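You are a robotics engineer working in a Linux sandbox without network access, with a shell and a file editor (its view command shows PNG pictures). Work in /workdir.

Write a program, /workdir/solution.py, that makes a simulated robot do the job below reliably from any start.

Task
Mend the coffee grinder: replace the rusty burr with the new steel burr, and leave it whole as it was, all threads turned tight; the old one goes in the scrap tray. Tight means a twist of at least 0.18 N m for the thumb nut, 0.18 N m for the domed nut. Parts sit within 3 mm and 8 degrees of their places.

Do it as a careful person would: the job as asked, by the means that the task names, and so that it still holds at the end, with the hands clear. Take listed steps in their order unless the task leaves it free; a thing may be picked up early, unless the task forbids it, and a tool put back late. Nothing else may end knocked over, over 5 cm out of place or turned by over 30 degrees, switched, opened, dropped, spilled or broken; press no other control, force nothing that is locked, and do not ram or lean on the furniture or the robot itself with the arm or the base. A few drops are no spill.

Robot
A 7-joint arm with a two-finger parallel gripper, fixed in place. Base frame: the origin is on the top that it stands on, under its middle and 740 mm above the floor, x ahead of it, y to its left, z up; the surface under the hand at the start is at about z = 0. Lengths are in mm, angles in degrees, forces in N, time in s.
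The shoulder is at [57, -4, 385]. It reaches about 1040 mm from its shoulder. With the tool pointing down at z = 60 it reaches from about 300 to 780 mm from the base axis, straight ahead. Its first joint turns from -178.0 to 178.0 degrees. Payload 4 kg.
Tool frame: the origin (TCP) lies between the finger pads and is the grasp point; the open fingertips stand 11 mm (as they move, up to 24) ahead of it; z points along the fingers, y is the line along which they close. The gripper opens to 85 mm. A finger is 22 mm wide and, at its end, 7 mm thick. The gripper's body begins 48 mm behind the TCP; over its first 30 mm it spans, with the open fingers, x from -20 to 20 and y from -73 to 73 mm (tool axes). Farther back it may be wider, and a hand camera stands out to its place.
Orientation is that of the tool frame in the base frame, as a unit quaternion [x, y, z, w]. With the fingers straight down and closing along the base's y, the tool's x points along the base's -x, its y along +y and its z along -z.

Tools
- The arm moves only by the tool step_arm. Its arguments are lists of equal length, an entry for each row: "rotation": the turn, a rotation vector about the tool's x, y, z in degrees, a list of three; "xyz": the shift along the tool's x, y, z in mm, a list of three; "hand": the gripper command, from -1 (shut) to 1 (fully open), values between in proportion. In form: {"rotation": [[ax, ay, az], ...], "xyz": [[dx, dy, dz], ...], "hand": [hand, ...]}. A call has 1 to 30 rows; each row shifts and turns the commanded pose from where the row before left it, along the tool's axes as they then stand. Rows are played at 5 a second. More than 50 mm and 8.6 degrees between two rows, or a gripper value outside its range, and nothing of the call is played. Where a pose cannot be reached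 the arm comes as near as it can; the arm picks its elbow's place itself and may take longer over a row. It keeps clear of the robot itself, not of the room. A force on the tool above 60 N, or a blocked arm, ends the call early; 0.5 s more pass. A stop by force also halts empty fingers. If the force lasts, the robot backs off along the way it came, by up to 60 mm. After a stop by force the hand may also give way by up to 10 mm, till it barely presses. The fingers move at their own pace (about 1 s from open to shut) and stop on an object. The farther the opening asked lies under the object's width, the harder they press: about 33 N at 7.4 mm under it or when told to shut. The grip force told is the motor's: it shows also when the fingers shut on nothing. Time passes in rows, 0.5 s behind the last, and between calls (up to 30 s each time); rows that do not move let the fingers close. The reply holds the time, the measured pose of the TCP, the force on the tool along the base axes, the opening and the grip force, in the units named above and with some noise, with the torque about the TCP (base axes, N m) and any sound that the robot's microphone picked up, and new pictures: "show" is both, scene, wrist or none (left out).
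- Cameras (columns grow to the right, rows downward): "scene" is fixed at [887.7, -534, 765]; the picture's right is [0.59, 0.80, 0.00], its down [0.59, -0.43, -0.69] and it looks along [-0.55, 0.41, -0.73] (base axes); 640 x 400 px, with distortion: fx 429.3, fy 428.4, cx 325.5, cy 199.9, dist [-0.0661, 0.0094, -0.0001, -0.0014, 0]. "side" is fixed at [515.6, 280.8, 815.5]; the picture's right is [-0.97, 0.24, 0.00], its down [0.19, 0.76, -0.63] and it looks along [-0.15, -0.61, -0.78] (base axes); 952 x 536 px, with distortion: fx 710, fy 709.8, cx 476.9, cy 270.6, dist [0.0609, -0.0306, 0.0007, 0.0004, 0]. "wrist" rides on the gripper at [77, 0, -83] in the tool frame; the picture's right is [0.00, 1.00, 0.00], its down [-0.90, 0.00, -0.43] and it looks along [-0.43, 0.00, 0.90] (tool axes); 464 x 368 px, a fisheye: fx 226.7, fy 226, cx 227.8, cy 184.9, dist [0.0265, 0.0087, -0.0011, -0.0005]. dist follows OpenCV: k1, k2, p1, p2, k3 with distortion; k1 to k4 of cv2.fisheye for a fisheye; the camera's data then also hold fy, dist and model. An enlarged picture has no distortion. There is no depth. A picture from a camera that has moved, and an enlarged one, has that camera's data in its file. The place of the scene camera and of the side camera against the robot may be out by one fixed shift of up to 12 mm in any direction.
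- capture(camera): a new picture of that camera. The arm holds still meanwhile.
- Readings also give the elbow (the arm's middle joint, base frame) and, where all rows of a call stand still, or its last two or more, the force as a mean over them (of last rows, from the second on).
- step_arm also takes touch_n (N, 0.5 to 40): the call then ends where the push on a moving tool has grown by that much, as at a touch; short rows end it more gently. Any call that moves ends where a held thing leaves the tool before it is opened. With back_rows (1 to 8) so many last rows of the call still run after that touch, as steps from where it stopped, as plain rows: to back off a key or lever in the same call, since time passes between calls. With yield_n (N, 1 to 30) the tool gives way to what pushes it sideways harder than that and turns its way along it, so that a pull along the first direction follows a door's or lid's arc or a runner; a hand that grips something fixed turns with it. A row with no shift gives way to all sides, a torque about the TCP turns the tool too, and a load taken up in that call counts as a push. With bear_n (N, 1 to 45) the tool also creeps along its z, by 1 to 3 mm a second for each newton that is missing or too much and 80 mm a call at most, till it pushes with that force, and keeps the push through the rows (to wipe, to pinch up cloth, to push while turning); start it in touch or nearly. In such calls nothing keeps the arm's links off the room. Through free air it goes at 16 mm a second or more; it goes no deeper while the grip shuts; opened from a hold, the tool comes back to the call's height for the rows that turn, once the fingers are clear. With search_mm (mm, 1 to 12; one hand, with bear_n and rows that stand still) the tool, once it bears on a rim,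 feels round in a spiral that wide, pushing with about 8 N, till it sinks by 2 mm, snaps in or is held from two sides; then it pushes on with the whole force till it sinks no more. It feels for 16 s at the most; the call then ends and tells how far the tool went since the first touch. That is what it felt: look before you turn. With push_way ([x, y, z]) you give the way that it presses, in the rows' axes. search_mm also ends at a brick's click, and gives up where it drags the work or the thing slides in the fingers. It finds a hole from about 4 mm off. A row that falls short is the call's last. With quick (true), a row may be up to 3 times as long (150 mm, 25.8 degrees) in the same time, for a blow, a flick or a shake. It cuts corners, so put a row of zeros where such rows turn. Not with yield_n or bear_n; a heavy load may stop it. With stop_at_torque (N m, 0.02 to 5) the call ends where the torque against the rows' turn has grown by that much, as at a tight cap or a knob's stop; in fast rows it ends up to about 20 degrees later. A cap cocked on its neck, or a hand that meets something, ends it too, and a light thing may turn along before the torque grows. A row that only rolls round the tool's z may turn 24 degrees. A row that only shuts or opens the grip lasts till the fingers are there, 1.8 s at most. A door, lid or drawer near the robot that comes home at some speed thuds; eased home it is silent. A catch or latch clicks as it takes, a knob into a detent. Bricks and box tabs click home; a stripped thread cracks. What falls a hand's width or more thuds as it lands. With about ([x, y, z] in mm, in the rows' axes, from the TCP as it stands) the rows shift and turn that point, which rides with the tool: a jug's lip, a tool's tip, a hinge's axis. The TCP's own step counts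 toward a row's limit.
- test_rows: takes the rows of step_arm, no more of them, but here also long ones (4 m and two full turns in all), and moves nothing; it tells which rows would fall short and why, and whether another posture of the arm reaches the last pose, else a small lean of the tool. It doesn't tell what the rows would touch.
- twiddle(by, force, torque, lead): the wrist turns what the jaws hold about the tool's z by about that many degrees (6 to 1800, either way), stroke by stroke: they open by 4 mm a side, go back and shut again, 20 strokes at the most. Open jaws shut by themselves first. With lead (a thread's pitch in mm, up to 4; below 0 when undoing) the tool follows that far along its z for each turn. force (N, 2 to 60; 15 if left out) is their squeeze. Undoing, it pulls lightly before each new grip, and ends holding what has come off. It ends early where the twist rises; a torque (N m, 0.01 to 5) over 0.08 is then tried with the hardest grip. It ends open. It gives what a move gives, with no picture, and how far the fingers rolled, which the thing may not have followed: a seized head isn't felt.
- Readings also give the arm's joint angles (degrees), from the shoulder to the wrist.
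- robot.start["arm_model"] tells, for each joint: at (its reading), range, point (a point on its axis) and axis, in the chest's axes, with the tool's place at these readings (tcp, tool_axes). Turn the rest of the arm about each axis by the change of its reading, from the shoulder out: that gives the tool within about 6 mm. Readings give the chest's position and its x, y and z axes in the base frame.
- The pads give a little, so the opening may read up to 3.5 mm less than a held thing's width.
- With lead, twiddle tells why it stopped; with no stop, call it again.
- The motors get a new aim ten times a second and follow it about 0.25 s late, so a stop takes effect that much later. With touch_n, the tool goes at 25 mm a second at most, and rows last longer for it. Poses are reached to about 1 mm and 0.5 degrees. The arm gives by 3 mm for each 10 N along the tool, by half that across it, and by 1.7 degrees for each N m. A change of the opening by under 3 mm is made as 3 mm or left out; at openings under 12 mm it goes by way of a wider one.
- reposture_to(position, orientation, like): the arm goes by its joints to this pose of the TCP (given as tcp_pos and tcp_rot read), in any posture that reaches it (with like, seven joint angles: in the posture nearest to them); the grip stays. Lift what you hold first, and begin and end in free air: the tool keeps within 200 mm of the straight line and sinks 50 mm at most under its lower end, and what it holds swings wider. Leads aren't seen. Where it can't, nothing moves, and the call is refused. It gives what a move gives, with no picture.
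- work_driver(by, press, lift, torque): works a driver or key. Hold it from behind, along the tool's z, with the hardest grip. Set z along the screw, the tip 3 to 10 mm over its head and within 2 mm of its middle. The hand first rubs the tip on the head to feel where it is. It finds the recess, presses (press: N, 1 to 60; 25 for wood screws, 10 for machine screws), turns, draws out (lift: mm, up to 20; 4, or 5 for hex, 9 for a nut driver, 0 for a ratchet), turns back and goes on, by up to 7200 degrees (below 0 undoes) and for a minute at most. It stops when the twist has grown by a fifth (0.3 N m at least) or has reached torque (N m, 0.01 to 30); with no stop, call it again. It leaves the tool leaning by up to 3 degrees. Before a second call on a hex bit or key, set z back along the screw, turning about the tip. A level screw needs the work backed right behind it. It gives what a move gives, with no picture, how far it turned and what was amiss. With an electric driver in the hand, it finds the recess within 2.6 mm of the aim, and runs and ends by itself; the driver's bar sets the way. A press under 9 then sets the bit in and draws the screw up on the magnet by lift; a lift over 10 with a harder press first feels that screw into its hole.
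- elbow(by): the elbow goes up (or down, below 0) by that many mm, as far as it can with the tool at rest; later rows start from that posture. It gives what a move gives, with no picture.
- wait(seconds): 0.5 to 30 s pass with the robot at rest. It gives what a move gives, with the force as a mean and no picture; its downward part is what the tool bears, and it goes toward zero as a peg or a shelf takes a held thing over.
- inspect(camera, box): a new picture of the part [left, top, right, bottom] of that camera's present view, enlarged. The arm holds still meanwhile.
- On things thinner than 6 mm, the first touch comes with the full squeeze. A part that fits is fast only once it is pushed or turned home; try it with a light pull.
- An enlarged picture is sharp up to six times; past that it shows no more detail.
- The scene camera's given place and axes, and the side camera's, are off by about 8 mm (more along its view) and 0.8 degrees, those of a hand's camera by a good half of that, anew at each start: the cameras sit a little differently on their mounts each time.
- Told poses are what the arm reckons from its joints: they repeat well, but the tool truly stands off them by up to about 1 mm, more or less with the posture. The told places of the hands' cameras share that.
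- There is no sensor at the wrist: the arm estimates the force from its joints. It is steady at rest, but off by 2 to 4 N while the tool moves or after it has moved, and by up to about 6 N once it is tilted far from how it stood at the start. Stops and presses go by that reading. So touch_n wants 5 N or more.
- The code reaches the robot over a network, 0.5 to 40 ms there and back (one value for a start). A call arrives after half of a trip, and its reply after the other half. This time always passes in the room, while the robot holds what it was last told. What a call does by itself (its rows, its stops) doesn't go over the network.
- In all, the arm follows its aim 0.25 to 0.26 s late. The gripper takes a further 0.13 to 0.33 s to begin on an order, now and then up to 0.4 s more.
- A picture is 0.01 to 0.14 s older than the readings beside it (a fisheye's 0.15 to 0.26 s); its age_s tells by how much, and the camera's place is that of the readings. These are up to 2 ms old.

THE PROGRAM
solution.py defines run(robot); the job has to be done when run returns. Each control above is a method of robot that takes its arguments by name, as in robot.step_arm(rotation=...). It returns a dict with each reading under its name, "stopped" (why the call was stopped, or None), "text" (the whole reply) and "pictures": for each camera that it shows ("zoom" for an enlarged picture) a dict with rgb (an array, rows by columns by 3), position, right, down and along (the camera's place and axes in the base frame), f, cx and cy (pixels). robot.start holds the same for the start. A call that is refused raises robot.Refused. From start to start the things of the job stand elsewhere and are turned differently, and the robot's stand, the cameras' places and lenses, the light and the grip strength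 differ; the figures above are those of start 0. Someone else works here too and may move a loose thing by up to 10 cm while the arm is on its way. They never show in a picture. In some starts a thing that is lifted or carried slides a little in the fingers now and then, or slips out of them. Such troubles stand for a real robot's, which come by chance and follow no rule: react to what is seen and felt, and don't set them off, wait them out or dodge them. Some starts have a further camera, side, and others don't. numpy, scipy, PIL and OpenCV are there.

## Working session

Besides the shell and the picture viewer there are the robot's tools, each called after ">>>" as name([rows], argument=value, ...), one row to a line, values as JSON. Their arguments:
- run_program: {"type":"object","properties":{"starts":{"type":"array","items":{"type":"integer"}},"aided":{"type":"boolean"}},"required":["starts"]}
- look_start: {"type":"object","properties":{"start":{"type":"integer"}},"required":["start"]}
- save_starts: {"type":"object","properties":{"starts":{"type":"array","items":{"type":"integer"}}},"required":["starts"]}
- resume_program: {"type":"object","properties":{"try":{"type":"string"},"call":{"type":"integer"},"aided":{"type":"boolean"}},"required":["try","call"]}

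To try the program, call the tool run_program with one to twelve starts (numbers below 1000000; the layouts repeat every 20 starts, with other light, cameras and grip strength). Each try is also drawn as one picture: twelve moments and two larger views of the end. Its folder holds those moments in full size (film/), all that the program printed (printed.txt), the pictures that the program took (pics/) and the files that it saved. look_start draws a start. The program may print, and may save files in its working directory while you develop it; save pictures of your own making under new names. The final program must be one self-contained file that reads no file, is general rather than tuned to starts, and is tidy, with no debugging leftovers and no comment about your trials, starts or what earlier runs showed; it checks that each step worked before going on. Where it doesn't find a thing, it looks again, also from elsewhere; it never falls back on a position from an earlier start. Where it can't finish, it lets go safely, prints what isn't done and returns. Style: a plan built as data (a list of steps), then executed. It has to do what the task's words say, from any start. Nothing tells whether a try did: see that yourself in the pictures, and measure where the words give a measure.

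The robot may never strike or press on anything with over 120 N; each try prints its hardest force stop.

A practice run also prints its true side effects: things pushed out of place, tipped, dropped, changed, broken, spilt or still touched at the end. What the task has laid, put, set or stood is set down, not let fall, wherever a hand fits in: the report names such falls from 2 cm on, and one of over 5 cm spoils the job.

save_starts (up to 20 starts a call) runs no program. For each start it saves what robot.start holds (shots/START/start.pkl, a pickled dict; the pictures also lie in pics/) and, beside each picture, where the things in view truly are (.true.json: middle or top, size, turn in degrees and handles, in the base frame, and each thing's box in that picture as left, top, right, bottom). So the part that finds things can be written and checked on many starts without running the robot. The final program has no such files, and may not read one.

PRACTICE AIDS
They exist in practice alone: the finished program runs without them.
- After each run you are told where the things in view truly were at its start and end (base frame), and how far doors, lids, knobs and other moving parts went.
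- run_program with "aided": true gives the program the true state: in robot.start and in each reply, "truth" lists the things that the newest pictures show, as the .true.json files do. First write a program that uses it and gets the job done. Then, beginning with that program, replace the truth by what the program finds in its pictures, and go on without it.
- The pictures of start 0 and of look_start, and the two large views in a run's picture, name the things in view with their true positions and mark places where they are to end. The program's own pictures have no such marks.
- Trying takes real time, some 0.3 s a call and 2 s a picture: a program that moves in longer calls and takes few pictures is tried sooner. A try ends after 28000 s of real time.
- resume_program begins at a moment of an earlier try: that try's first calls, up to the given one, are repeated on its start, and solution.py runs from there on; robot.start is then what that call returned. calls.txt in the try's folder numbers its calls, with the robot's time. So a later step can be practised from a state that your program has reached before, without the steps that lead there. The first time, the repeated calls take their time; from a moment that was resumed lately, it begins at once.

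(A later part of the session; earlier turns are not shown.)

>>> run_program(starts=[1,2,3,4,5,8,10,11,14,16,17,19], aided=true)

```text
start 1: the program ran to its end; ended at 59 s after 52 calls; force stops 0; side effects: none; picture: runs/007_start1/film.png
truly, at the start (base frame, mm): new steel burr middle [741.0, -225.0, 30.0], turned 171.0 degrees; bridge bar middle [682.0, -53.0, 119.0], turned 135.0 degrees; grinder crank middle [708.0, -27.0, 150.0], turned 135.0 degrees; thumb nut middle [726.0, -97.0, 132.0], turned 135.0 degrees; thumb nut middle [639.0, -9.0, 132.0], turned 135.0 degrees; domed nut middle [682.0, -53.0, 160.0], turned 135.0 degrees; rusty burr middle [682.0, -53.0, 90.0], turned 135.0 degrees; mend scrap top [547.0, 54.0, 13.0], turned 131.0 degrees; yellow t-shirt middle [306.0, 208.0, 22.0], its own corners (two of the hem, then the upper outer ends) [[325.0, 259.0, 3.0], [308.0, 200.0, 2.0], [239.0, 228.0, 1.0], [419.0, 157.0, 1.0]], the middle of its top edge [299.0, 150.0, 2.0], 22% lying open; scrap tray middle [547.0, 54.0, 21.0], turned 131.0 degrees
truly, at the end (base frame, mm): new steel burr middle [745.0, -220.0, 30.0], turned -174.0 degrees; bridge bar middle [682.0, -53.0, 119.0], turned 135.0 degrees; grinder crank middle [708.0, -27.0, 150.0], turned 135.0 degrees; thumb nut middle [726.0, -97.0, 132.0], turned 135.0 degrees; thumb nut middle [639.0, -9.0, 132.0], turned 135.0 degrees; domed nut middle [682.0, -53.0, 160.0], turned 135.0 degrees; rusty burr middle [682.0, -53.0, 90.0], turned 135.0 degrees; mend scrap top [547.0, 54.0, 13.0], turned 131.0 degrees; blue coffee grinder middle [682.0, -53.0, 85.0], turned 135.0 degrees; grey project board middle [696.0, -39.0, 5.0], turned 135.0 degrees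; scrap tray middle [547.0, 54.0, 21.0], turned 131.0 degrees
  burr [741.0, -225.0, 30.0] 171.0 0 in tool [ -9.    1.5 120.2] o 40.0 None t 24.6
  burr [741.0, -225.0, 30.0] 171.0 0 in tool [-3.1  2.8 54.6] o 40.0 None t 26.7
  burr [741.0, -225.0, 31.0] 173.0 2 in tool [-1.   0.3 30.5] o 21.6 None t 29.1
  burr [744.0, -225.0, 214.0] 173.0 6 in tool [-1.5 -0.3 31.1] o 21.6 None t 30.8
  burr [681.0, -54.0, 214.0] -121.0 4 in tool [-1.3  0.7 31.1] o 21.6 None t 33.2
  burr [744.0, -225.0, 213.0] 173.0 6 in tool [-1.5  0.4 30.7] o 21.6 None t 35.6
  burr [743.0, -224.0, 47.0] 173.0 3 in tool [-1.1 -0.2 30.6] o 21.6 None t 37.9
  burr [743.0, -224.0, 30.0] 173.0 0 in tool [-0.9 -1.5 70.7] o 40.0 None t 43.7
  burr [743.0, -224.0, 30.0] 173.0 0 in tool [ -8.8   0.3 119.2] o 40.0 None t 46.7
  burr [743.0, -224.0, 30.0] 173.0 0 in tool [-1.8  3.6 55.8] o 40.0 None t 48.8
  burr [743.0, -223.0, 31.0] 175.0 2 in tool [-3.   0.4 29.9] o 21.6 None t 51.6
  burr [745.0, -223.0, 214.0] 175.0 6 in tool [-2.1 -0.  30.1] o 21.6 None t 53.2
  burr [679.0, -53.0, 215.0] -120.0 4 in tool [-2.7  0.2 30.6] o 21.6 None t 55.5
  burr [747.0, -223.0, 214.0] 175.0 6 in tool [-1.9  0.3 30.4] o 21.6 None t 57.8
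  burr [745.0, -220.0, 30.0] -174.0 0 in tool [-5.1 -1.7 45.5] o 0.0 stopped in row 4: the held thing left the tool; the commanded pose is now the measured one t 59.4
LOST time_s: 59.4
tcp_pos: [742.3, -224.4, 75.5]
tcp_rot: [0.818, -0.574, 0.032, -0.009]
contact_force: [-2.0, -0.7, 1.8]
torque: [-0.06, -0.22, 0.03]
opening: 0.0
gripper_force: 25.4
joint angles: [-10.6, 75.3, 28.6, 38.0, -30.0, 67.4, -41.2]
elbow: [459.9, -81.0, 488.9]
joints allow a turn about the tool's z of: [140.0, -230.0]
chest position: [-0.1, -0.0, 384.9]
chest axes: [[1.0, 0.0, 0.0], [0.0, 1.0, 0.0], [0.0, 0.0, 1.0]]
stopped in row 4: the held thing left the tool; the commanded pose is now the measured one

start 2: the program ran to its end; ended at 81 s after 77 calls; force stops 0; side effects: none; picture: runs/007_start2/film.png
truly, at the start (base frame, mm): new steel burr middle [506.0, -93.0, 30.0], turned 79.0 degrees; bridge bar middle [654.0, 25.0, 119.0], turned 45.0 degrees; grinder crank middle [680.0, -1.0, 150.0], turned 45.0 degrees; thumb nut middle [610.0, -19.0, 132.0], turned 45.0 degrees; thumb nut middle [698.0, 69.0, 132.0], turned 45.0 degrees; domed nut middle [654.0, 25.0, 160.0], turned 45.0 degrees; rusty burr middle [654.0, 25.0, 90.0], turned 45.0 degrees; mend scrap top [761.0, 161.0, 13.0], turned 41.0 degrees
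truly, at the end (base frame, mm): new steel burr middle [509.0, -92.0, 30.0], turned 77.0 degrees; bridge bar middle [654.0, 25.0, 119.0], turned 45.0 degrees; grinder crank middle [680.0, -1.0, 150.0], turned 45.0 degrees; thumb nut middle [610.0, -19.0, 132.0], turned 45.0 degrees; thumb nut middle [698.0, 69.0, 132.0], turned 45.0 degrees; domed nut middle [654.0, 25.0, 160.0], turned 45.0 degrees; rusty burr middle [654.0, 25.0, 90.0], turned 45.0 degrees; mend scrap top [761.0, 161.0, 13.0], turned 41.0 degrees; blue coffee grinder middle [654.0, 25.0, 85.0], turned 45.0 degrees; grey project board middle [668.0, 11.0, 5.0], turned 45.0 degrees; scrap tray middle [761.0, 161.0, 21.0], turned 41.0 degrees
  burr [506.0, -93.0, 30.0] 79.0 0 in tool [  0.3  -0.2 120.4] o 39.9 None t 24.4
  burr [506.0, -93.0, 30.0] 79.0 0 in tool [-0.  -0.4 55.6] o 39.9 None t 26.6
  burr [507.0, -94.0, 30.0] 79.0 0 in tool [ 0.5  0.8 30.7] o 21.3 None t 29.2
  burr [507.0, -93.0, 215.0] 79.0 0 in tool [ 0.8  0.3 30.4] o 21.3 None t 30.9
  burr [655.0, 26.0, 215.0] 43.0 1 in tool [ 1.3 -0.2 30.8] o 21.3 None t 32.6
  burr [505.0, -93.0, 215.0] 79.0 1 in tool [ 0.2 -0.  30.2] o 21.3 None t 34.5
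  burr [508.0, -94.0, 45.0] 79.0 0 in tool [ 0.8  0.6 30.6] o 21.3 None t 35.9
  burr [507.0, -92.0, 30.0] 79.0 0 in tool [ 0.8 -0.  71. ] o 40.3 None t 40.4
  burr [507.0, -92.0, 30.0] 79.0 0 in tool [ -0.2  -0.4 119.4] o 40.3 None t 43.5
  burr [507.0, -92.0, 30.0] 79.0 0 in tool [ 0.1 -0.4 55.4] o 40.3 None t 45.7
  burr [506.0, -91.0, 30.0] 78.0 0 in tool [-0.3 -0.4 31.1] o 21.3 None t 48.3
  burr [507.0, -93.0, 215.0] 78.0 0 in tool [-0.5  0.2 30.5] o 21.3 None t 50.0
  burr [654.0, 24.0, 213.0] 42.0 0 in tool [-0.2  0.1 31.3] o 21.3 None t 52.3
  burr [508.0, -92.0, 214.0] 78.0 0 in tool [-0.1 -0.1 30.8] o 21.3 None t 54.6
  burr [507.0, -92.0, 45.0] 78.0 0 in tool [-0.   0.4 31. ] o 21.3 None t 55.9
  burr [508.0, -92.0, 30.0] 77.0 0 in tool [ 0.1  1.1 71.4] o 40.3 None t 60.2
  burr [508.0, -92.0, 30.0] 77.0 0 in tool [  1.9  -1.4 119.4] o 40.3 None t 63.4
  burr [508.0, -92.0, 30.0] 77.0 0 in tool [-1.  -0.1 55.2] o 40.3 None t 65.5
  burr [508.0, -93.0, 30.0] 77.0 0 in tool [ 0.3  0.3 31.7] o 21.3 None t 68.0
  burr [508.0, -92.0, 214.0] 77.0 0 in tool [ 0.   0.1 31.3] o 21.3 None t 69.7
  burr [655.0, 24.0, 213.0] 41.0 0 in tool [ 1.1  0.3 31.8] o 21.3 None t 72.1
  burr [508.0, -92.0, 214.0] 77.0 0 in tool [ 0.1  0.4 31.4] o 21.3 None t 73.8
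  burr [509.0, -91.0, 44.0] 77.0 0 in tool [ 1.2  0.2 32.2] o 21.3 None t 75.9
  burr [509.0, -92.0, 30.0] 77.0 0 in tool [ 1.7  1.6 70. ] o 40.3 None t 81.1

start 3: the program ran to its end; ended at 94 s after 77 calls; force stops 0; side effects: none; picture: runs/007_start3/film.png
truly, at the start (base frame, mm): new steel burr middle [479.0, 151.0, 30.0], turned 28.0 degrees; bridge bar middle [445.0, 380.0, 119.0], turned 90.0 degrees; grinder crank middle [482.0, 380.0, 150.0], turned 90.0 degrees; thumb nut middle [445.0, 318.0, 132.0], turned 90.0 degrees; thumb nut middle [445.0, 442.0, 132.0], turned 90.0 degrees; domed nut middle [445.0, 380.0, 160.0], turned 90.0 degrees; rusty burr middle [445.0, 380.0, 90.0], turned 90.0 degrees; mend scrap top [425.0, 552.0, 13.0], turned 86.0 degrees; blue coffee grinder middle [445.0, 380.0, 85.0], turned 90.0 degrees
truly, at the end (base frame, mm): new steel burr middle [480.0, 153.0, 30.0], turned 27.0 degrees; bridge bar middle [445.0, 380.0, 119.0], turned 90.0 degrees; grinder crank middle [482.0, 380.0, 150.0], turned 90.0 degrees; thumb nut middle [445.0, 318.0, 132.0], turned 90.0 degrees; thumb nut middle [445.0, 442.0, 132.0], turned 90.0 degrees; domed nut middle [445.0, 380.0, 160.0], turned 90.0 degrees; rusty burr middle [445.0, 380.0, 90.0], turned 90.0 degrees; mend scrap top [425.0, 552.0, 13.0], turned 86.0 degrees; blue coffee grinder middle [445.0, 380.0, 85.0], turned 90.0 degrees; grey project board middle [465.0, 380.0, 5.0], turned 90.0 degrees; scrap tray middle [425.0, 552.0, 21.0], turned 86.0 degrees
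  burr [479.0, 151.0, 30.0] 28.0 0 in tool [  0.7   0.9 120.3] o 40.0 None t 23.2
  burr [479.0, 151.0, 30.0] 28.0 0 in tool [-0.7  0.5 55.5] o 40.0 None t 26.6
  burr [479.0, 151.0, 30.0] 28.0 0 in tool [ 0.   0.4 30.6] o 20.8 None t 29.2
  burr [479.0, 151.0, 215.0] 28.0 0 in tool [ 0.2 -0.  31. ] o 20.8 None t 30.9
  burr [444.0, 381.0, 209.0] 153.0 0 in tool [ 0.7 -0.8 34.3] o 20.8 None t 34.6
  burr [478.0, 151.0, 210.0] 27.0 0 in tool [-0.1  0.6 34.8] o 20.8 None t 38.3
  burr [480.0, 150.0, 41.0] 27.0 0 in tool [-0.2  0.1 34.7] o 20.8 None t 39.6
  burr [480.0, 151.0, 30.0] 27.0 0 in tool [ 0.3 -0.5 74.9] o 40.3 None t 43.7
  burr [480.0, 151.0, 30.0] 27.0 0 in tool [  0.7   1.6 118.9] o 40.3 None t 47.9
  burr [480.0, 151.0, 30.0] 27.0 0 in tool [-0.4  1.  56.1] o 40.3 None t 51.2
  burr [480.0, 151.0, 30.0] 27.0 0 in tool [-0.2 -0.4 30.4] o 20.8 None t 53.9
  burr [480.0, 151.0, 215.0] 27.0 1 in tool [-0.4  0.6 30.7] o 20.8 None t 55.5
  burr [444.0, 380.0, 215.0] 152.0 0 in tool [-0.5 -0.5 30.2] o 20.8 None t 59.2
  burr [481.0, 151.0, 214.0] 27.0 1 in tool [-0.4  0.2 30.8] o 20.8 None t 63.1
  burr [479.0, 152.0, 46.0] 27.0 0 in tool [-0.3  0.6 30.1] o 20.8 None t 64.6
  burr [480.0, 152.0, 30.0] 27.0 0 in tool [-0.5 -0.7 70.6] o 40.3 None t 68.8
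  burr [480.0, 152.0, 30.0] 27.0 0 in tool [  2.1   0.2 119.3] o 40.3 None t 73.1
  burr [480.0, 152.0, 30.0] 27.0 0 in tool [ 0.2 -0.1 55.9] o 40.3 None t 76.4
  burr [481.0, 152.0, 30.0] 27.0 0 in tool [-0.2 -0.3 30.8] o 20.8 None t 79.0
  burr [480.0, 152.0, 215.0] 27.0 0 in tool [-0.4  0.3 30.8] o 20.8 None t 80.5
  burr [446.0, 381.0, 213.0] 152.0 0 in tool [ 0.7 -0.1 30.6] o 20.8 None t 84.2
  burr [481.0, 152.0, 214.0] 27.0 1 in tool [ 0.   0.7 30.8] o 20.8 None t 88.0
  burr [480.0, 151.0, 45.0] 27.0 0 in tool [-0.4  0.5 31.2] o 20.8 None t 89.3
  burr [480.0, 153.0, 30.0] 27.0 0 in tool [-0.5  0.3 71.5] o 40.3 None t 93.8

start 4: the program ran to its end; ended at 96 s after 77 calls; force stops 0; side effects: none; picture: runs/007_start4/film.png
truly, at the start (base frame, mm): new steel burr middle [538.0, -187.0, 30.0], turned -167.0 degrees; bridge bar middle [654.0, 25.0, 119.0], turned 45.0 degrees; grinder crank middle [680.0, -1.0, 150.0], turned 45.0 degrees; thumb nut middle [610.0, -19.0, 132.0], turned 45.0 degrees; thumb nut middle [698.0, 69.0, 132.0], turned 45.0 degrees; domed nut middle [654.0, 25.0, 160.0], turned 45.0 degrees; rusty burr middle [654.0, 25.0, 90.0], turned 45.0 degrees; mend scrap top [761.0, 161.0, 13.0], turned 41.0 degrees; blue coffee grinder middle [654.0, 25.0, 85.0], turned 45.0 degrees
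truly, at the end (base frame, mm): new steel burr middle [539.0, -185.0, 30.0], turned -166.0 degrees; bridge bar middle [654.0, 25.0, 119.0], turned 45.0 degrees; grinder crank middle [680.0, -1.0, 150.0], turned 45.0 degrees; thumb nut middle [610.0, -19.0, 132.0], turned 45.0 degrees; thumb nut middle [698.0, 69.0, 132.0], turned 45.0 degrees; domed nut middle [654.0, 25.0, 160.0], turned 45.0 degrees; rusty burr middle [654.0, 25.0, 90.0], turned 45.0 degrees; mend scrap top [761.0, 161.0, 13.0], turned 41.0 degrees; blue coffee grinder middle [654.0, 25.0, 85.0], turned 45.0 degrees; grey project board middle [668.0, 11.0, 5.0], turned 45.0 degrees; scrap tray middle [761.0, 161.0, 21.0], turned 41.0 degrees
  burr [538.0, -187.0, 30.0] -167.0 0 in tool [ 1.000e-01 -1.000e+00  1.197e+02] o 40.2 None t 24.6
  burr [538.0, -187.0, 30.0] -167.0 0 in tool [ 0.2  0.2 55. ] o 40.2 None t 27.9
  burr [537.0, -187.0, 30.0] -166.0 0 in tool [ 0.7  0.5 30.8] o 22.0 None t 30.4
  burr [537.0, -187.0, 215.0] -167.0 0 in tool [ 0.1  0.  30.6] o 22.0 None t 32.1
  burr [654.0, 26.0, 213.0] -46.0 0 in tool [-0.1 -0.4 30.4] o 22.0 None t 36.0
  burr [537.0, -188.0, 214.0] -167.0 1 in tool [ 0.2  0.7 31.3] o 22.0 None t 39.7
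  burr [538.0, -188.0, 45.0] -167.0 1 in tool [ 0.2  0.6 31.3] o 22.0 None t 41.4
  burr [538.0, -187.0, 30.0] -166.0 0 in tool [ 0.6  0.2 71.2] o 39.9 None t 46.0
  burr [538.0, -187.0, 30.0] -166.0 0 in tool [  0.   -0.2 119. ] o 39.9 None t 50.3
  burr [538.0, -187.0, 30.0] -166.0 0 in tool [-0.3  0.  56.1] o 39.9 None t 53.7
  burr [538.0, -186.0, 30.0] -166.0 0 in tool [-0.9  0.2 31.1] o 22.0 None t 56.1
  burr [538.0, -187.0, 214.0] -166.0 0 in tool [-0.3  0.  31.4] o 22.0 None t 57.8
  burr [654.0, 25.0, 213.0] -45.0 0 in tool [-0.7  0.1 30.8] o 22.0 None t 61.6
  burr [536.0, -186.0, 214.0] -166.0 0 in tool [-0.2  0.8 30.7] o 22.0 None t 65.3
  burr [539.0, -187.0, 45.0] -166.0 0 in tool [-0.6  0.  31.1] o 22.0 None t 66.7
  burr [538.0, -186.0, 30.0] -166.0 0 in tool [-1.2  0.4 71.7] o 39.9 None t 71.1
  burr [538.0, -186.0, 30.0] -166.0 0 in tool [ -0.   -1.5 119.3] o 39.9 None t 75.4
  burr [538.0, -186.0, 30.0] -166.0 0 in tool [ 1.1 -0.6 55.4] o 39.9 None t 78.8
  burr [538.0, -186.0, 30.0] -166.0 0 in tool [-0.6  0.4 31.4] o 21.7 None t 81.2
  burr [537.0, -186.0, 213.0] -166.0 1 in tool [-0.8  0.5 31.8] o 21.7 None t 82.7
  burr [655.0, 25.0, 214.0] -45.0 0 in tool [-0.8 -0.5 31.3] o 21.7 None t 86.5
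  burr [537.0, -185.0, 215.0] -166.0 1 in tool [-0.4  1.2 30.7] o 21.7 None t 90.2
  burr [537.0, -186.0, 46.0] -166.0 0 in tool [-0.   0.4 31. ] o 21.7 None t 91.6
  burr [539.0, -185.0, 30.0] -166.0 0 in tool [-0.6  0.1 71.7] o 39.9 None t 96.2

start 5: the program ran to its end; ended at 74 s after 77 calls; force stops 0; side effects: none; picture: runs/007_start5/film.png
truly, at the start (base frame, mm): new steel burr middle [358.0, 326.0, 30.0], turned 90.0 degrees; bridge bar middle [445.0, 480.0, 119.0], turned 90.0 degrees; grinder crank middle [482.0, 480.0, 150.0], turned 90.0 degrees; thumb nut middle [445.0, 418.0, 132.0], turned 90.0 degrees; thumb nut middle [445.0, 542.0, 132.0], turned 90.0 degrees; domed nut middle [445.0, 480.0, 160.0], turned 90.0 degrees; rusty burr middle [445.0, 480.0, 90.0], turned 90.0 degrees; mend scrap top [425.0, 652.0, 13.0], turned 86.0 degrees
truly, at the end (base frame, mm): new steel burr middle [359.0, 327.0, 30.0], turned 93.0 degrees; bridge bar middle [445.0, 480.0, 119.0], turned 90.0 degrees; grinder crank middle [482.0, 480.0, 150.0], turned 90.0 degrees; thumb nut middle [445.0, 418.0, 132.0], turned 90.0 degrees; thumb nut middle [445.0, 542.0, 132.0], turned 90.0 degrees; domed nut middle [445.0, 480.0, 160.0], turned 90.0 degrees; rusty burr middle [445.0, 480.0, 90.0], turned 90.0 degrees; mend scrap top [425.0, 652.0, 13.0], turned 86.0 degrees; blue coffee grinder middle [445.0, 480.0, 85.0], turned 90.0 degrees; grey project board middle [465.0, 480.0, 5.0], turned 90.0 degrees; scrap tray middle [425.0, 652.0, 21.0], turned 86.0 degrees
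  burr [358.0, 326.0, 30.0] 90.0 0 in tool [  1.2  -0.4 119.7] o 39.6 None t 23.0
  burr [358.0, 326.0, 30.0] 90.0 0 in tool [-0.9  0.2 54.7] o 39.6 None t 24.1
  burr [358.0, 326.0, 30.0] 90.0 0 in tool [ 0.9 -0.1 32.1] o 21.6 None t 26.6
  burr [359.0, 327.0, 213.0] 90.0 0 in tool [ 1.1  0.1 31.6] o 21.6 None t 28.2
  burr [446.0, 481.0, 213.0] 81.0 1 in tool [ 1.4  0.4 31.2] o 21.6 None t 29.6
  burr [357.0, 327.0, 213.0] 90.0 0 in tool [ 1.  -0.7 32.3] o 21.6 None t 31.1
  burr [360.0, 327.0, 44.0] 90.0 0 in tool [ 0.4  0.3 31.7] o 21.6 None t 32.4
  burr [359.0, 327.0, 30.0] 90.0 0 in tool [ 1.3 -0.3 71.9] o 39.6 None t 36.7
  burr [359.0, 327.0, 30.0] 90.0 0 in tool [  1.   -0.2 120.2] o 39.6 None t 39.0
  burr [359.0, 327.0, 30.0] 90.0 0 in tool [ 0.1  0.3 55.2] o 39.6 None t 40.1
  burr [359.0, 327.0, 30.0] 90.0 0 in tool [-0.2 -0.  30.6] o 21.6 None t 42.6
  burr [358.0, 327.0, 213.0] 90.0 0 in tool [-0.4 -0.3 31.3] o 21.6 None t 44.9
  burr [445.0, 481.0, 216.0] 81.0 1 in tool [ 0.5  0.3 30.6] o 21.6 None t 46.9
  burr [360.0, 327.0, 213.0] 90.0 0 in tool [-0.3 -0.5 30.4] o 21.6 None t 49.0
  burr [357.0, 327.0, 46.0] 90.0 0 in tool [-0.6  0.1 30.3] o 21.6 None t 51.1
  burr [359.0, 327.0, 30.0] 91.0 0 in tool [-0.2 -0.  70.5] o 39.6 None t 55.8
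  burr [359.0, 327.0, 30.0] 91.0 0 in tool [ 1.000e-01 -2.000e-01  1.198e+02] o 39.6 None t 58.8
  burr [359.0, 327.0, 30.0] 91.0 0 in tool [-0.1  0.2 55.8] o 39.6 None t 60.7
  burr [359.0, 327.0, 30.0] 92.0 0 in tool [-0.4 -0.4 30.6] o 21.1 None t 63.5
  burr [359.0, 326.0, 215.0] 92.0 0 in tool [-0.6 -0.2 30.8] o 21.1 None t 65.3
  burr [445.0, 480.0, 214.0] 82.0 0 in tool [-0.2  0.1 30.3] o 21.1 None t 66.6
  burr [358.0, 326.0, 215.0] 92.0 0 in tool [-0.6  0.1 30.7] o 21.1 None t 68.0
  burr [360.0, 326.0, 45.0] 92.0 0 in tool [-0.2  0.2 30.3] o 21.1 None t 69.3
  burr [359.0, 327.0, 30.0] 93.0 0 in tool [ 0.8 -0.1 70.8] o 39.6 None t 73.7

start 8: the program ran to its end; ended at 99 s after 77 calls; force stops 0; side effects: none; picture: runs/007_start8/film.png
truly, at the start (base frame, mm): new steel burr middle [250.0, -259.0, 30.0], turned 56.0 degrees; bridge bar middle [480.0, -195.0, 119.0], turned 0.0 degrees; grinder crank middle [480.0, -232.0, 150.0], turned 0.0 degrees; thumb nut middle [418.0, -195.0, 132.0], turned 0.0 degrees; thumb nut middle [542.0, -195.0, 132.0], turned 0.0 degrees; domed nut middle [480.0, -195.0, 160.0], turned 0.0 degrees; rusty burr middle [480.0, -195.0, 90.0], turned 0.0 degrees; mend scrap top [652.0, -175.0, 13.0], turned -4.0 degrees; blue coffee grinder middle [480.0, -195.0, 85.0], turned 0.0 degrees; grey project board middle [480.0, -215.0, 5.0], turned 0.0 degrees; scrap tray middle [652.0, -175.0, 21.0], turned -4.0 degrees
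truly, at the end (base frame, mm): new steel burr middle [250.0, -261.0, 30.0], turned 52.0 degrees; bridge bar middle [480.0, -195.0, 119.0], turned 0.0 degrees; grinder crank middle [480.0, -232.0, 150.0], turned 0.0 degrees; thumb nut middle [418.0, -195.0, 132.0], turned 0.0 degrees; thumb nut middle [542.0, -195.0, 132.0], turned 0.0 degrees; domed nut middle [480.0, -195.0, 160.0], turned 0.0 degrees; rusty burr middle [480.0, -195.0, 90.0], turned 0.0 degrees; mend scrap top [652.0, -175.0, 13.0], turned -4.0 degrees; blue coffee grinder middle [480.0, -195.0, 85.0], turned 0.0 degrees; grey project board middle [480.0, -215.0, 5.0], turned 0.0 degrees; scrap tray middle [652.0, -175.0, 21.0], turned -4.0 degrees
  burr [250.0, -259.0, 30.0] 56.0 0 in tool [ 1.0e-01 -6.0e-01  1.2e+02] o 40.3 None t 25.3
  burr [250.0, -259.0, 30.0] 56.0 0 in tool [-0.2  0.5 55.7] o 40.3 None t 28.9
  burr [250.0, -259.0, 30.0] 51.0 0 in tool [ 0.4 -0.4 31.2] o 20.9 None t 31.5
  burr [251.0, -259.0, 214.0] 51.0 0 in tool [-0.3 -0.1 30.7] o 20.9 None t 33.0
  burr [482.0, -196.0, 213.0] -170.0 0 in tool [ 1.7 -0.6 30.9] o 20.9 None t 37.2
  burr [249.0, -260.0, 210.0] 52.0 0 in tool [ 0.9 -0.4 36.6] o 20.9 None t 41.3
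  burr [250.0, -260.0, 40.0] 51.0 0 in tool [ 0.2 -0.5 36.6] o 20.9 None t 42.6
  burr [249.0, -260.0, 30.0] 51.0 0 in tool [ 1.7 -0.5 77.3] o 40.3 None t 46.7
  burr [249.0, -260.0, 30.0] 51.0 0 in tool [  0.9   0.7 119.4] o 40.3 None t 51.1
  burr [249.0, -260.0, 30.0] 51.0 0 in tool [-0.9  0.7 55.3] o 40.3 None t 54.7
  burr [250.0, -260.0, 30.0] 51.0 0 in tool [-0.9 -0.6 31.1] o 20.9 None t 57.3
  burr [250.0, -260.0, 214.0] 51.0 1 in tool [-0.8  0.4 31.1] o 20.9 None t 59.0
  burr [481.0, -195.0, 214.0] -169.0 1 in tool [ 0.8 -0.7 30.3] o 20.9 None t 63.1
  burr [249.0, -259.0, 216.0] 51.0 0 in tool [-0.1  0.7 31.3] o 20.9 None t 67.2
  burr [249.0, -260.0, 44.0] 51.0 1 in tool [-0.  -0.3 31.4] o 20.9 None t 68.6
  burr [249.0, -260.0, 30.0] 52.0 0 in tool [ 0.1  0.2 71.9] o 40.3 None t 72.7
  burr [249.0, -260.0, 30.0] 52.0 0 in tool [  0.4  -0.5 119.7] o 40.3 None t 77.1
  burr [249.0, -260.0, 30.0] 52.0 0 in tool [ 0.3  0.4 55.1] o 40.3 None t 80.7
  burr [250.0, -261.0, 30.0] 52.0 0 in tool [-0.8 -0.8 30.9] o 20.9 None t 83.3
  burr [250.0, -260.0, 214.0] 52.0 1 in tool [-0.6 -0.2 31.1] o 20.9 None t 84.8
  burr [481.0, -195.0, 214.0] -169.0 0 in tool [ 0.7 -0.7 30.3] o 20.9 None t 89.0
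  burr [250.0, -260.0, 214.0] 52.0 0 in tool [-1.   0.1 30.9] o 20.9 None t 93.1
  burr [250.0, -258.0, 45.0] 52.0 1 in tool [-0.9  0.1 30.6] o 20.9 None t 94.5
  burr [250.0, -261.0, 30.0] 52.0 0 in tool [-0.6 -1.4 70.9] o 40.3 None t 98.9

start 10: the program ran to its end; ended at 99 s after 77 calls; force stops 0; side effects: none; picture: runs/007_start10/film.png
truly, at the start (base frame, mm): new steel burr middle [1.0, -268.0, 30.0], turned 34.0 degrees; bridge bar middle [202.0, -407.0, 119.0], turned -45.0 degrees; grinder crank middle [176.0, -432.0, 150.0], turned -45.0 degrees; thumb nut middle [158.0, -363.0, 132.0], turned -45.0 degrees; thumb nut middle [245.0, -450.0, 132.0], turned -45.0 degrees; domed nut middle [202.0, -407.0, 160.0], turned -45.0 degrees; rusty burr middle [202.0, -407.0, 90.0], turned -45.0 degrees; mend scrap top [328.0, -492.0, 13.0], turned 22.0 degrees; blue coffee grinder middle [202.0, -407.0, 85.0], turned -45.0 degrees; grey project board middle [187.0, -421.0, 5.0], turned -45.0 degrees
truly, at the end (base frame, mm): new steel burr middle [2.0, -271.0, 30.0], turned 38.0 degrees; bridge bar middle [202.0, -407.0, 119.0], turned -45.0 degrees; grinder crank middle [176.0, -432.0, 150.0], turned -45.0 degrees; thumb nut middle [158.0, -363.0, 132.0], turned -45.0 degrees; thumb nut middle [245.0, -450.0, 132.0], turned -45.0 degrees; domed nut middle [202.0, -407.0, 160.0], turned -45.0 degrees; rusty burr middle [202.0, -407.0, 90.0], turned -45.0 degrees; mend scrap top [328.0, -492.0, 13.0], turned 22.0 degrees; blue coffee grinder middle [202.0, -407.0, 85.0], turned -45.0 degrees; grey project board middle [187.0, -421.0, 5.0], turned -45.0 degrees; scrap tray middle [328.0, -492.0, 21.0], turned 22.0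 degrees
  burr [1.0, -268.0, 30.0] 34.0 0 in tool [  0.5  -0.7 120.6] o 40.5 None t 23.1
  burr [1.0, -268.0, 30.0] 34.0 0 in tool [-0.5 -0.3 54.5] o 40.5 None t 26.9
  burr [2.0, -268.0, 30.0] 37.0 0 in tool [-0.7  0.4 31.2] o 20.7 None t 29.5
  burr [1.0, -269.0, 211.0] 37.0 0 in tool [-0.5 -0.1 33.7] o 20.7 None t 31.2
  burr [202.0, -407.0, 210.0] -179.0 0 in tool [-0.2  0.5 34. ] o 20.7 None t 35.5
  burr [0.0, -268.0, 206.0] 37.0 1 in tool [ 0.4  0.1 39.4] o 20.7 None t 39.7
  burr [2.0, -271.0, 33.0] 38.0 1 in tool [-0.6 -0.4 41.8] o 20.7 None t 41.0
  burr [1.0, -270.0, 30.0] 38.0 0 in tool [ 0.1 -0.3 81.5] o 40.5 None t 44.7
  burr [1.0, -270.0, 30.0] 38.0 0 in tool [  0.   -0.2 119.7] o 40.5 None t 49.4
  burr [1.0, -270.0, 30.0] 38.0 0 in tool [ 0.5  0.1 54.9] o 40.5 None t 53.1
  burr [1.0, -270.0, 30.0] 38.0 0 in tool [ 0.1  0.2 31.4] o 20.7 None t 55.6
  burr [1.0, -270.0, 214.0] 37.0 1 in tool [-0.3 -0.1 31.6] o 20.7 None t 57.2
  burr [202.0, -407.0, 213.0] -178.0 0 in tool [-0.5  0.1 31.8] o 20.7 None t 61.5
  burr [1.0, -270.0, 214.0] 37.0 0 in tool [-0.6 -0.3 31.3] o 20.7 None t 65.9
  burr [2.0, -270.0, 45.0] 37.0 0 in tool [-0.2  0.1 31.5] o 20.7 None t 67.3
  burr [2.0, -271.0, 30.0] 37.0 0 in tool [-0.8  0.8 71.7] o 40.5 None t 71.5
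  burr [2.0, -271.0, 30.0] 37.0 0 in tool [ -1.1   0.3 119.6] o 40.5 None t 76.2
  burr [2.0, -271.0, 30.0] 37.0 0 in tool [ 0.7  0.1 55. ] o 40.5 None t 80.0
  burr [1.0, -272.0, 30.0] 38.0 0 in tool [ 0.2 -0.5 31.3] o 20.7 None t 82.4
  burr [2.0, -270.0, 213.0] 38.0 0 in tool [ 0.2  0.3 31.7] o 20.7 None t 84.2
  burr [202.0, -408.0, 213.0] -178.0 0 in tool [ 0.5  0.4 31.8] o 20.7 None t 88.3
  burr [2.0, -270.0, 213.0] 38.0 0 in tool [ 0.1 -0.5 31.8] o 20.7 None t 92.7
  burr [2.0, -271.0, 45.0] 38.0 0 in tool [ 0.4 -0.  31. ] o 20.7 None t 94.2
  burr [2.0, -271.0, 30.0] 38.0 0 in tool [ 0.5  0.2 71.5] o 40.5 None t 98.6

start 11: the program ran to its end; ended at 23 s after 15 calls; force stops 0; side effects: none; picture: runs/007_start11/film.png
truly, at the start (base frame, mm): new steel burr middle [453.0, 230.0, 27.0], turned -103.0 degrees; bridge bar middle [445.0, 480.0, 119.0], turned 90.0 degrees; grinder crank middle [482.0, 480.0, 150.0], turned 90.0 degrees; thumb nut middle [445.0, 418.0, 132.0], turned 90.0 degrees; thumb nut middle [445.0, 542.0, 132.0], turned 90.0 degrees; domed nut middle [445.0, 480.0, 160.0], turned 90.0 degrees; rusty burr middle [445.0, 480.0, 90.0], turned 90.0 degrees; mend scrap top [425.0, 652.0, 13.0], turned 86.0 degrees; blue coffee grinder middle [445.0, 480.0, 85.0], turned 90.0 degrees
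truly, at the end (base frame, mm): new steel burr middle [453.0, 230.0, 27.0], turned -103.0 degrees; bridge bar middle [445.0, 480.0, 119.0], turned 90.0 degrees; grinder crank middle [482.0, 480.0, 150.0], turned 90.0 degrees; thumb nut middle [445.0, 418.0, 132.0], turned 90.0 degrees; thumb nut middle [445.0, 542.0, 132.0], turned 90.0 degrees; domed nut middle [445.0, 480.0, 160.0], turned 90.0 degrees; rusty burr middle [445.0, 480.0, 90.0], turned 90.0 degrees; mend scrap top [425.0, 652.0, 13.0], turned 86.0 degrees; blue coffee grinder middle [445.0, 480.0, 85.0], turned 90.0 degrees; grey project board middle [465.0, 480.0, 5.0], turned 90.0 degrees; scrap tray middle [425.0, 652.0, 21.0], turned 86.0 degrees
  burr [453.0, 230.0, 27.0] -103.0 27 in tool [  1.   -1.3 122.4] o 40.0 None t 23.4

start 14: the program ran to its end; ended at 95 s after 77 calls; force stops 0; side effects: none; picture: runs/007_start14/film.png
truly, at the start (base frame, mm): new steel burr middle [498.0, -182.0, 30.0], turned 51.0 degrees; bridge bar middle [583.0, 25.0, 119.0], turned 45.0 degrees; grinder crank middle [609.0, -1.0, 150.0], turned 45.0 degrees; thumb nut middle [540.0, -19.0, 132.0], turned 45.0 degrees; thumb nut middle [627.0, 69.0, 132.0], turned 45.0 degrees; domed nut middle [583.0, 25.0, 160.0], turned 45.0 degrees; rusty burr middle [583.0, 25.0, 90.0], turned 45.0 degrees; mend scrap top [691.0, 161.0, 13.0], turned 41.0 degrees
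truly, at the end (base frame, mm): new steel burr middle [499.0, -181.0, 30.0], turned 51.0 degrees; bridge bar middle [583.0, 25.0, 119.0], turned 45.0 degrees; grinder crank middle [609.0, -1.0, 150.0], turned 45.0 degrees; thumb nut middle [540.0, -19.0, 132.0], turned 45.0 degrees; thumb nut middle [627.0, 69.0, 132.0], turned 45.0 degrees; domed nut middle [583.0, 25.0, 160.0], turned 45.0 degrees; rusty burr middle [583.0, 25.0, 90.0], turned 45.0 degrees; mend scrap top [691.0, 161.0, 13.0], turned 41.0 degrees; blue coffee grinder middle [583.0, 25.0, 85.0], turned 45.0 degrees; grey project board middle [598.0, 11.0, 5.0], turned 45.0 degrees; scrap tray middle [691.0, 161.0, 21.0], turned 41.0 degrees
  burr [498.0, -182.0, 30.0] 51.0 0 in tool [  0.9   0.2 119.7] o 40.0 None t 24.8
  burr [498.0, -182.0, 30.0] 51.0 0 in tool [-0.2  0.7 54.4] o 40.0 None t 27.9
  burr [498.0, -182.0, 30.0] 51.0 0 in tool [-0.6  0.1 31.2] o 21.9 None t 30.4
  burr [498.0, -181.0, 214.0] 52.0 0 in tool [-0.2 -0.3 31.6] o 21.9 None t 32.1
  burr [582.0, 24.0, 214.0] 166.0 0 in tool [-1.3  0.7 31.6] o 21.9 None t 35.6
  burr [498.0, -182.0, 214.0] 52.0 0 in tool [ 0.4  0.1 31.6] o 21.9 None t 39.2
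  burr [498.0, -182.0, 45.0] 51.0 0 in tool [-0.9  0.1 30.7] o 21.9 None t 41.3
  burr [499.0, -182.0, 30.0] 52.0 0 in tool [-0.5 -1.3 70.8] o 40.0 None t 46.4
  burr [499.0, -182.0, 30.0] 52.0 0 in tool [  0.8   0.2 119.4] o 40.0 None t 50.5
  burr [499.0, -182.0, 30.0] 52.0 0 in tool [ 0.2  0.1 54.5] o 40.0 None t 53.6
  burr [498.0, -182.0, 30.0] 52.0 0 in tool [-0.1  0.4 31. ] o 21.9 None t 56.1
  burr [499.0, -182.0, 214.0] 51.0 0 in tool [ 0.4  0.3 31.4] o 21.9 None t 57.8
  burr [583.0, 25.0, 214.0] 166.0 0 in tool [-0.8  0.1 30.8] o 21.9 None t 61.3
  burr [498.0, -182.0, 214.0] 51.0 0 in tool [-0.5  0.8 31.2] o 21.9 None t 64.9
  burr [499.0, -181.0, 44.0] 51.0 0 in tool [ 0.6  0.2 31.6] o 21.9 None t 66.2
  burr [499.0, -182.0, 30.0] 52.0 0 in tool [ 0.7 -1.1 71.4] o 40.0 None t 70.8
  burr [499.0, -182.0, 30.0] 52.0 0 in tool [  1.7   0.3 120.1] o 40.0 None t 74.8
  burr [499.0, -182.0, 30.0] 52.0 0 in tool [-0.4  0.5 55.3] o 40.0 None t 78.0
  burr [499.0, -182.0, 30.0] 52.0 0 in tool [ 0.   0.  30.4] o 21.9 None t 80.4
  burr [499.0, -182.0, 215.0] 52.0 0 in tool [ 0.7  0.4 30.3] o 21.9 None t 82.1
  burr [582.0, 25.0, 215.0] 166.0 0 in tool [-0.5  1.  29.8] o 21.9 None t 85.6
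  burr [499.0, -183.0, 214.0] 52.0 1 in tool [-0.2  0.3 30.2] o 21.9 None t 89.2
  burr [500.0, -182.0, 46.0] 52.0 0 in tool [-0.2  0.2 29.9] o 21.9 None t 90.5
  burr [499.0, -181.0, 30.0] 51.0 0 in tool [-1.1 -0.6 70.2] o 40.0 None t 94.9

start 16: the program ran to its end; ended at 47 s after 48 calls; force stops 0; side effects: none; picture: runs/007_start16/film.png
truly, at the start (base frame, mm): new steel burr middle [300.0, -31.0, 30.0], turned 73.0 degrees; bridge bar middle [430.0, -95.0, 119.0], turned 0.0 degrees; grinder crank middle [430.0, -132.0, 150.0], turned 0.0 degrees; thumb nut middle [368.0, -95.0, 132.0], turned 0.0 degrees; thumb nut middle [492.0, -95.0, 132.0], turned 0.0 degrees; domed nut middle [430.0, -95.0, 160.0], turned 0.0 degrees; rusty burr middle [430.0, -95.0, 90.0], turned 0.0 degrees; mend scrap top [602.0, -75.0, 13.0], turned -4.0 degrees; blue coffee grinder middle [430.0, -95.0, 85.0], turned 0.0 degrees; scrap tray middle [602.0, -75.0, 21.0], turned -4.0 degrees; grey project board middle [430.0, -115.0, 5.0], turned 0.0 degrees
truly, at the end (base frame, mm): new steel burr middle [301.0, -32.0, 30.0], turned 85.0 degrees; bridge bar middle [430.0, -95.0, 119.0], turned 0.0 degrees; grinder crank middle [430.0, -132.0, 150.0], turned 0.0 degrees; thumb nut middle [368.0, -95.0, 132.0], turned 0.0 degrees; thumb nut middle [492.0, -95.0, 132.0], turned 0.0 degrees; domed nut middle [430.0, -95.0, 160.0], turned 0.0 degrees; rusty burr middle [430.0, -95.0, 90.0], turned 0.0 degrees; mend scrap top [602.0, -75.0, 13.0], turned -4.0 degrees; blue coffee grinder middle [430.0, -95.0, 85.0], turned 0.0 degrees; grey project board middle [430.0, -115.0, 5.0], turned 0.0 degrees; scrap tray middle [602.0, -75.0, 21.0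], turned -4.0 degrees
  burr [300.0, -31.0, 30.0] 73.0 0 in tool [  1.6   0.3 120.1] o 40.0 None t 24.2
  burr [300.0, -31.0, 30.0] 73.0 0 in tool [ 2.9 -2.  54.6] o 40.0 None t 25.6
  burr [300.0, -31.0, 30.0] 73.0 0 in tool [ 2.1  0.1 31.2] o 21.6 None t 28.1
  burr [302.0, -31.0, 215.0] 73.0 4 in tool [ 2.  -0.4 30.7] o 21.6 None t 29.8
  burr [432.0, -95.0, 213.0] 85.0 4 in tool [ 1.4 -0.3 31. ] o 21.6 None t 31.2
  burr [301.0, -32.0, 215.0] 74.0 4 in tool [ 2.1 -0.3 30.7] o 21.6 None t 32.6
  burr [299.0, -31.0, 44.0] 73.0 0 in tool [ 1.7  0.1 30.8] o 21.6 None t 34.0
  burr [300.0, -31.0, 30.0] 74.0 0 in tool [ 2.  -0.5 71.1] o 40.0 None t 38.5
  burr [300.0, -31.0, 30.0] 74.0 0 in tool [  0.4   0.7 120.5] o 40.0 None t 40.8
  burr [300.0, -31.0, 30.0] 74.0 0 in tool [ 3.2 -2.  55.2] o 40.0 None t 42.1
  burr [300.0, -31.0, 30.0] 75.0 0 in tool [ 2.  -0.1 31.1] o 21.6 None t 44.8
  burr [301.0, -32.0, 30.0] 85.0 0 in tool [  5.5  -0.2 146.1] o 0.0 stopped in row 4: the held thing left the tool; the commanded pose is now the measured one t 46.0
  burr [301.0, -32.0, 30.0] 85.0 0 in tool [-140.1  -28.7  216. ] o 0.0 None t 47.3
LOST time_s: 47.3
tcp_pos: [430.1, -95.2, 245.5]
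tcp_rot: [0.992, -0.124, -0.001, -0.002]
contact_force: [-1.3, -1.0, 1.6]
torque: [0.18, -0.22, 0.0]
opening: 0.0
gripper_force: 33.6
joint angles: [-23.1, 22.7, -11.1, 112.1, 5.6, 45.8, -5.2]
elbow: [206.0, -68.0, 774.0]
joints allow a turn about the tool's z of: [240.0, -240.0]
chest position: [0.1, 0.2, 384.8]
chest axes: [[1.0, 0.0, 0.0], [0.0, 1.0, 0.0], [0.0, 0.0, 1.0]]

start 17: the program ran to its end; ended at 78 s after 77 calls; force stops 0; side effects: none; picture: runs/007_start17/film.png
truly, at the start (base frame, mm): new steel burr middle [285.0, -208.0, 30.0], turned 13.0 degrees; bridge bar middle [480.0, -195.0, 119.0], turned 0.0 degrees; grinder crank middle [480.0, -232.0, 150.0], turned 0.0 degrees; thumb nut middle [418.0, -195.0, 132.0], turned 0.0 degrees; thumb nut middle [542.0, -195.0, 132.0], turned 0.0 degrees; domed nut middle [480.0, -195.0, 160.0], turned 0.0 degrees; rusty burr middle [480.0, -195.0, 90.0], turned 0.0 degrees; mend scrap top [652.0, -175.0, 13.0], turned -4.0 degrees; blue coffee grinder middle [480.0, -195.0, 85.0], turned 0.0 degrees; grey project board middle [480.0, -215.0, 5.0], turned 0.0 degrees; scrap tray middle [652.0, -175.0, 21.0], turned -4.0 degrees
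truly, at the end (base frame, mm): new steel burr middle [285.0, -213.0, 30.0], turned 5.0 degrees; bridge bar middle [480.0, -195.0, 119.0], turned 0.0 degrees; grinder crank middle [480.0, -232.0, 150.0], turned 0.0 degrees; thumb nut middle [418.0, -195.0, 132.0], turned 0.0 degrees; thumb nut middle [542.0, -195.0, 132.0], turned 0.0 degrees; domed nut middle [480.0, -195.0, 160.0], turned 0.0 degrees; rusty burr middle [480.0, -195.0, 90.0], turned 0.0 degrees; mend scrap top [652.0, -175.0, 13.0], turned -4.0 degrees; blue coffee grinder middle [480.0, -195.0, 85.0], turned 0.0 degrees; grey project board middle [480.0, -215.0, 5.0], turned 0.0 degrees; scrap tray middle [652.0, -175.0, 21.0], turned -4.0 degrees
  burr [285.0, -208.0, 30.0] 13.0 0 in tool [  0.2  -0.4 120.8] o 40.0 None t 23.9
  burr [285.0, -208.0, 30.0] 13.0 0 in tool [-0.4 -0.1 54.5] o 40.0 None t 25.9
  burr [285.0, -210.0, 30.0] 12.0 0 in tool [-0.1  1.3 31.9] o 21.6 None t 28.3
  burr [285.0, -208.0, 213.0] 12.0 0 in tool [ 0.   0.1 31.7] o 21.6 None t 29.9
  burr [479.0, -197.0, 214.0] -17.0 0 in tool [-0.3  0.3 31.5] o 21.6 None t 32.1
  burr [284.0, -208.0, 212.0] 12.0 1 in tool [-0.5  0.2 31.9] o 21.6 None t 33.8
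  burr [286.0, -209.0, 44.0] 12.0 1 in tool [-0.6  0.7 32.3] o 21.6 None t 35.1
  burr [285.0, -210.0, 30.0] 12.0 0 in tool [-1.1  1.9 72.3] o 40.0 None t 40.0
  burr [285.0, -210.0, 30.0] 12.0 0 in tool [ -0.2  -1.  120. ] o 40.0 None t 42.8
  burr [285.0, -210.0, 30.0] 12.0 0 in tool [-1.1  0.1 54.8] o 40.0 None t 44.8
  burr [286.0, -211.0, 30.0] 11.0 0 in tool [ 1.8  0.7 31. ] o 21.6 None t 47.4
  burr [286.0, -211.0, 215.0] 11.0 0 in tool [ 1.1  1.  31.2] o 21.6 None t 48.9
  burr [482.0, -196.0, 214.0] -18.0 0 in tool [ 1.4  0.3 30. ] o 21.6 None t 50.6
  burr [286.0, -211.0, 216.0] 11.0 1 in tool [ 1.3  1.  30.2] o 21.6 None t 52.2
  burr [286.0, -211.0, 45.0] 11.0 0 in tool [ 0.9  0.7 31.3] o 21.6 None t 53.6
  burr [286.0, -212.0, 30.0] 10.0 0 in tool [ 0.8  1.2 71.3] o 39.6 None t 58.1
  burr [286.0, -212.0, 30.0] 10.0 0 in tool [  1.1   0.6 118.8] o 39.6 None t 60.9
  burr [286.0, -212.0, 30.0] 10.0 0 in tool [ 0.5 -0.7 55.2] o 39.6 None t 62.9
  burr [286.0, -213.0, 30.0] 5.0 0 in tool [-1.   0.9 31.9] o 20.9 None t 65.5
  burr [284.0, -213.0, 213.0] 4.0 0 in tool [-0.9  0.5 31.9] o 20.9 None t 67.0
  burr [480.0, -194.0, 213.0] -25.0 0 in tool [-0.4  0.4 31.2] o 20.9 None t 68.7
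  burr [286.0, -214.0, 213.0] 5.0 0 in tool [-0.7  1.1 31.7] o 20.9 None t 71.0
  burr [285.0, -214.0, 44.0] 5.0 0 in tool [-0.3  1.5 32.4] o 20.9 None t 72.3
  burr [285.0, -213.0, 30.0] 5.0 0 in tool [-0.1  1.3 73.2] o 40.5 None t 77.7

start 19: the program ran to its end; ended at 99 s after 77 calls; force stops 0; side effects: none; picture: runs/007_start19/film.png
truly, at the start (base frame, mm): new steel burr middle [222.0, -219.0, 30.0], turned 29.0 degrees; bridge bar middle [430.0, -145.0, 119.0], turned 0.0 degrees; grinder crank middle [430.0, -182.0, 150.0], turned 0.0 degrees; thumb nut middle [368.0, -145.0, 132.0], turned 0.0 degrees; thumb nut middle [492.0, -145.0, 132.0], turned 0.0 degrees; domed nut middle [430.0, -145.0, 160.0], turned 0.0 degrees; rusty burr middle [430.0, -145.0, 90.0], turned 0.0 degrees; mend scrap top [602.0, -125.0, 13.0], turned -4.0 degrees
truly, at the end (base frame, mm): new steel burr middle [221.0, -220.0, 30.0], turned 28.0 degrees; bridge bar middle [430.0, -145.0, 119.0], turned 0.0 degrees; grinder crank middle [430.0, -182.0, 150.0], turned 0.0 degrees; thumb nut middle [368.0, -145.0, 132.0], turned 0.0 degrees; thumb nut middle [492.0, -145.0, 132.0], turned 0.0 degrees; domed nut middle [430.0, -145.0, 160.0], turned 0.0 degrees; rusty burr middle [430.0, -145.0, 90.0], turned 0.0 degrees; mend scrap top [602.0, -125.0, 13.0], turned -4.0 degrees; blue coffee grinder middle [430.0, -145.0, 85.0], turned 0.0 degrees; grey project board middle [430.0, -165.0, 5.0], turned 0.0 degrees; scrap tray middle [602.0, -125.0, 21.0], turned -4.0 degrees
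  burr [222.0, -219.0, 30.0] 29.0 0 in tool [  1.5  -0.5 120.2] o 40.6 None t 24.3
  burr [222.0, -219.0, 30.0] 29.0 0 in tool [ 0.6  0.1 54.1] o 40.6 None t 27.9
  burr [222.0, -219.0, 30.0] 29.0 0 in tool [ 0.  -0.2 31.5] o 21.4 None t 30.6
  burr [222.0, -219.0, 213.0] 29.0 0 in tool [-0.2  0.1 31.9] o 21.4 None t 32.2
  burr [431.0, -145.0, 214.0] 168.0 0 in tool [-0.4 -0.5 31.5] o 21.4 None t 36.4
  burr [221.0, -219.0, 213.0] 29.0 0 in tool [-0.3  0.3 31.4] o 21.4 None t 40.5
  burr [222.0, -218.0, 45.0] 29.0 0 in tool [ 0.2  0.7 31.4] o 21.4 None t 41.9
  burr [222.0, -219.0, 30.0] 29.0 0 in tool [-0.1  0.5 72.1] o 40.2 None t 46.1
  burr [222.0, -219.0, 30.0] 29.0 0 in tool [ -0.2   0.9 120. ] o 40.2 None t 50.6
  burr [222.0, -219.0, 30.0] 29.0 0 in tool [-0.3 -0.1 55.3] o 40.2 None t 54.2
  burr [222.0, -219.0, 30.0] 29.0 0 in tool [ 0.7  0.1 30.9] o 21.4 None t 56.9
  burr [221.0, -219.0, 215.0] 29.0 0 in tool [ 0.4 -0.1 30.8] o 21.4 None t 58.5
  burr [431.0, -146.0, 215.0] 168.0 0 in tool [ 0.5 -0.5 30.4] o 21.4 None t 62.6
  burr [220.0, -218.0, 214.0] 29.0 0 in tool [ 1.1  0.5 30.9] o 21.4 None t 66.8
  burr [222.0, -218.0, 45.0] 29.0 0 in tool [ 0.5  0.1 31. ] o 21.4 None t 68.3
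  burr [221.0, -219.0, 30.0] 29.0 0 in tool [ 1.4  0.5 71.6] o 40.2 None t 72.6
  burr [221.0, -219.0, 30.0] 29.0 0 in tool [  1.7  -0.2 119.2] o 40.2 None t 77.1
  burr [221.0, -219.0, 30.0] 29.0 0 in tool [-0.4  0.5 54.8] o 40.2 None t 80.7
  burr [221.0, -219.0, 30.0] 28.0 0 in tool [ 0.9  0.4 31.1] o 21.4 None t 83.2
  burr [221.0, -218.0, 214.0] 28.0 1 in tool [ 0.2  0.4 31.3] o 21.4 None t 85.0
  burr [430.0, -146.0, 213.0] 168.0 0 in tool [ 0.3  0.2 31.7] o 21.4 None t 89.1
  burr [220.0, -217.0, 213.0] 28.0 1 in tool [ 0.4  0.4 31.8] o 21.4 None t 93.3
  burr [221.0, -219.0, 45.0] 29.0 0 in tool [ 0.7  0.6 31.4] o 21.4 None t 94.8
  burr [221.0, -220.0, 30.0] 28.0 0 in tool [ 0.  -0.5 71.3] o 40.2 None t 99.1
```

```bash
cd /workdir; ls runs; ls runs/007*
```

```text
002_start0
003_start0
004_start0
005_start0
006_start0
007_start1
007_start10
007_start11
007_start14
007_start16
007_start17
007_start19
007_start2
007_start3
007_start4
007_start5
007_start8
runs/007_start1:
calls.txt
film
film.png
log.pkl
pics
printed.txt
solution.py

runs/007_start10:
calls.txt
film
film.png
log.pkl
pics
printed.txt
solution.py

runs/007_start11:
calls.txt
film
film.png
log.pkl
pics
printed.txt
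solution.py

runs/007_start14:
calls.txt
film
film.png
log.pkl
pics
printed.txt
solution.py

runs/007_start16:
calls.txt
film
film.png
log.pkl
pics
printed.txt
solution.py

runs/007_start17:
calls.txt
film
film.png
log.pkl
pics
printed.txt
solution.py

runs/007_start19:
calls.txt
film
film.png
log.pkl
pics
printed.txt
solution.py

runs/007_start2:
calls.txt
film
film.png
log.pkl
pics
printed.txt
solution.py

runs/007_start3:
calls.txt
film
film.png
log.pkl
pics
printed.txt
solution.py

runs/007_start4:
calls.txt
film
film.png
log.pkl
pics
printed.txt
solution.py

runs/007_start5:
calls.txt
film
film.png
log.pkl
pics
printed.txt
solution.py

runs/007_start8:
calls.txt
film
film.png
log.pkl
pics
printed.txt
solution.py
```

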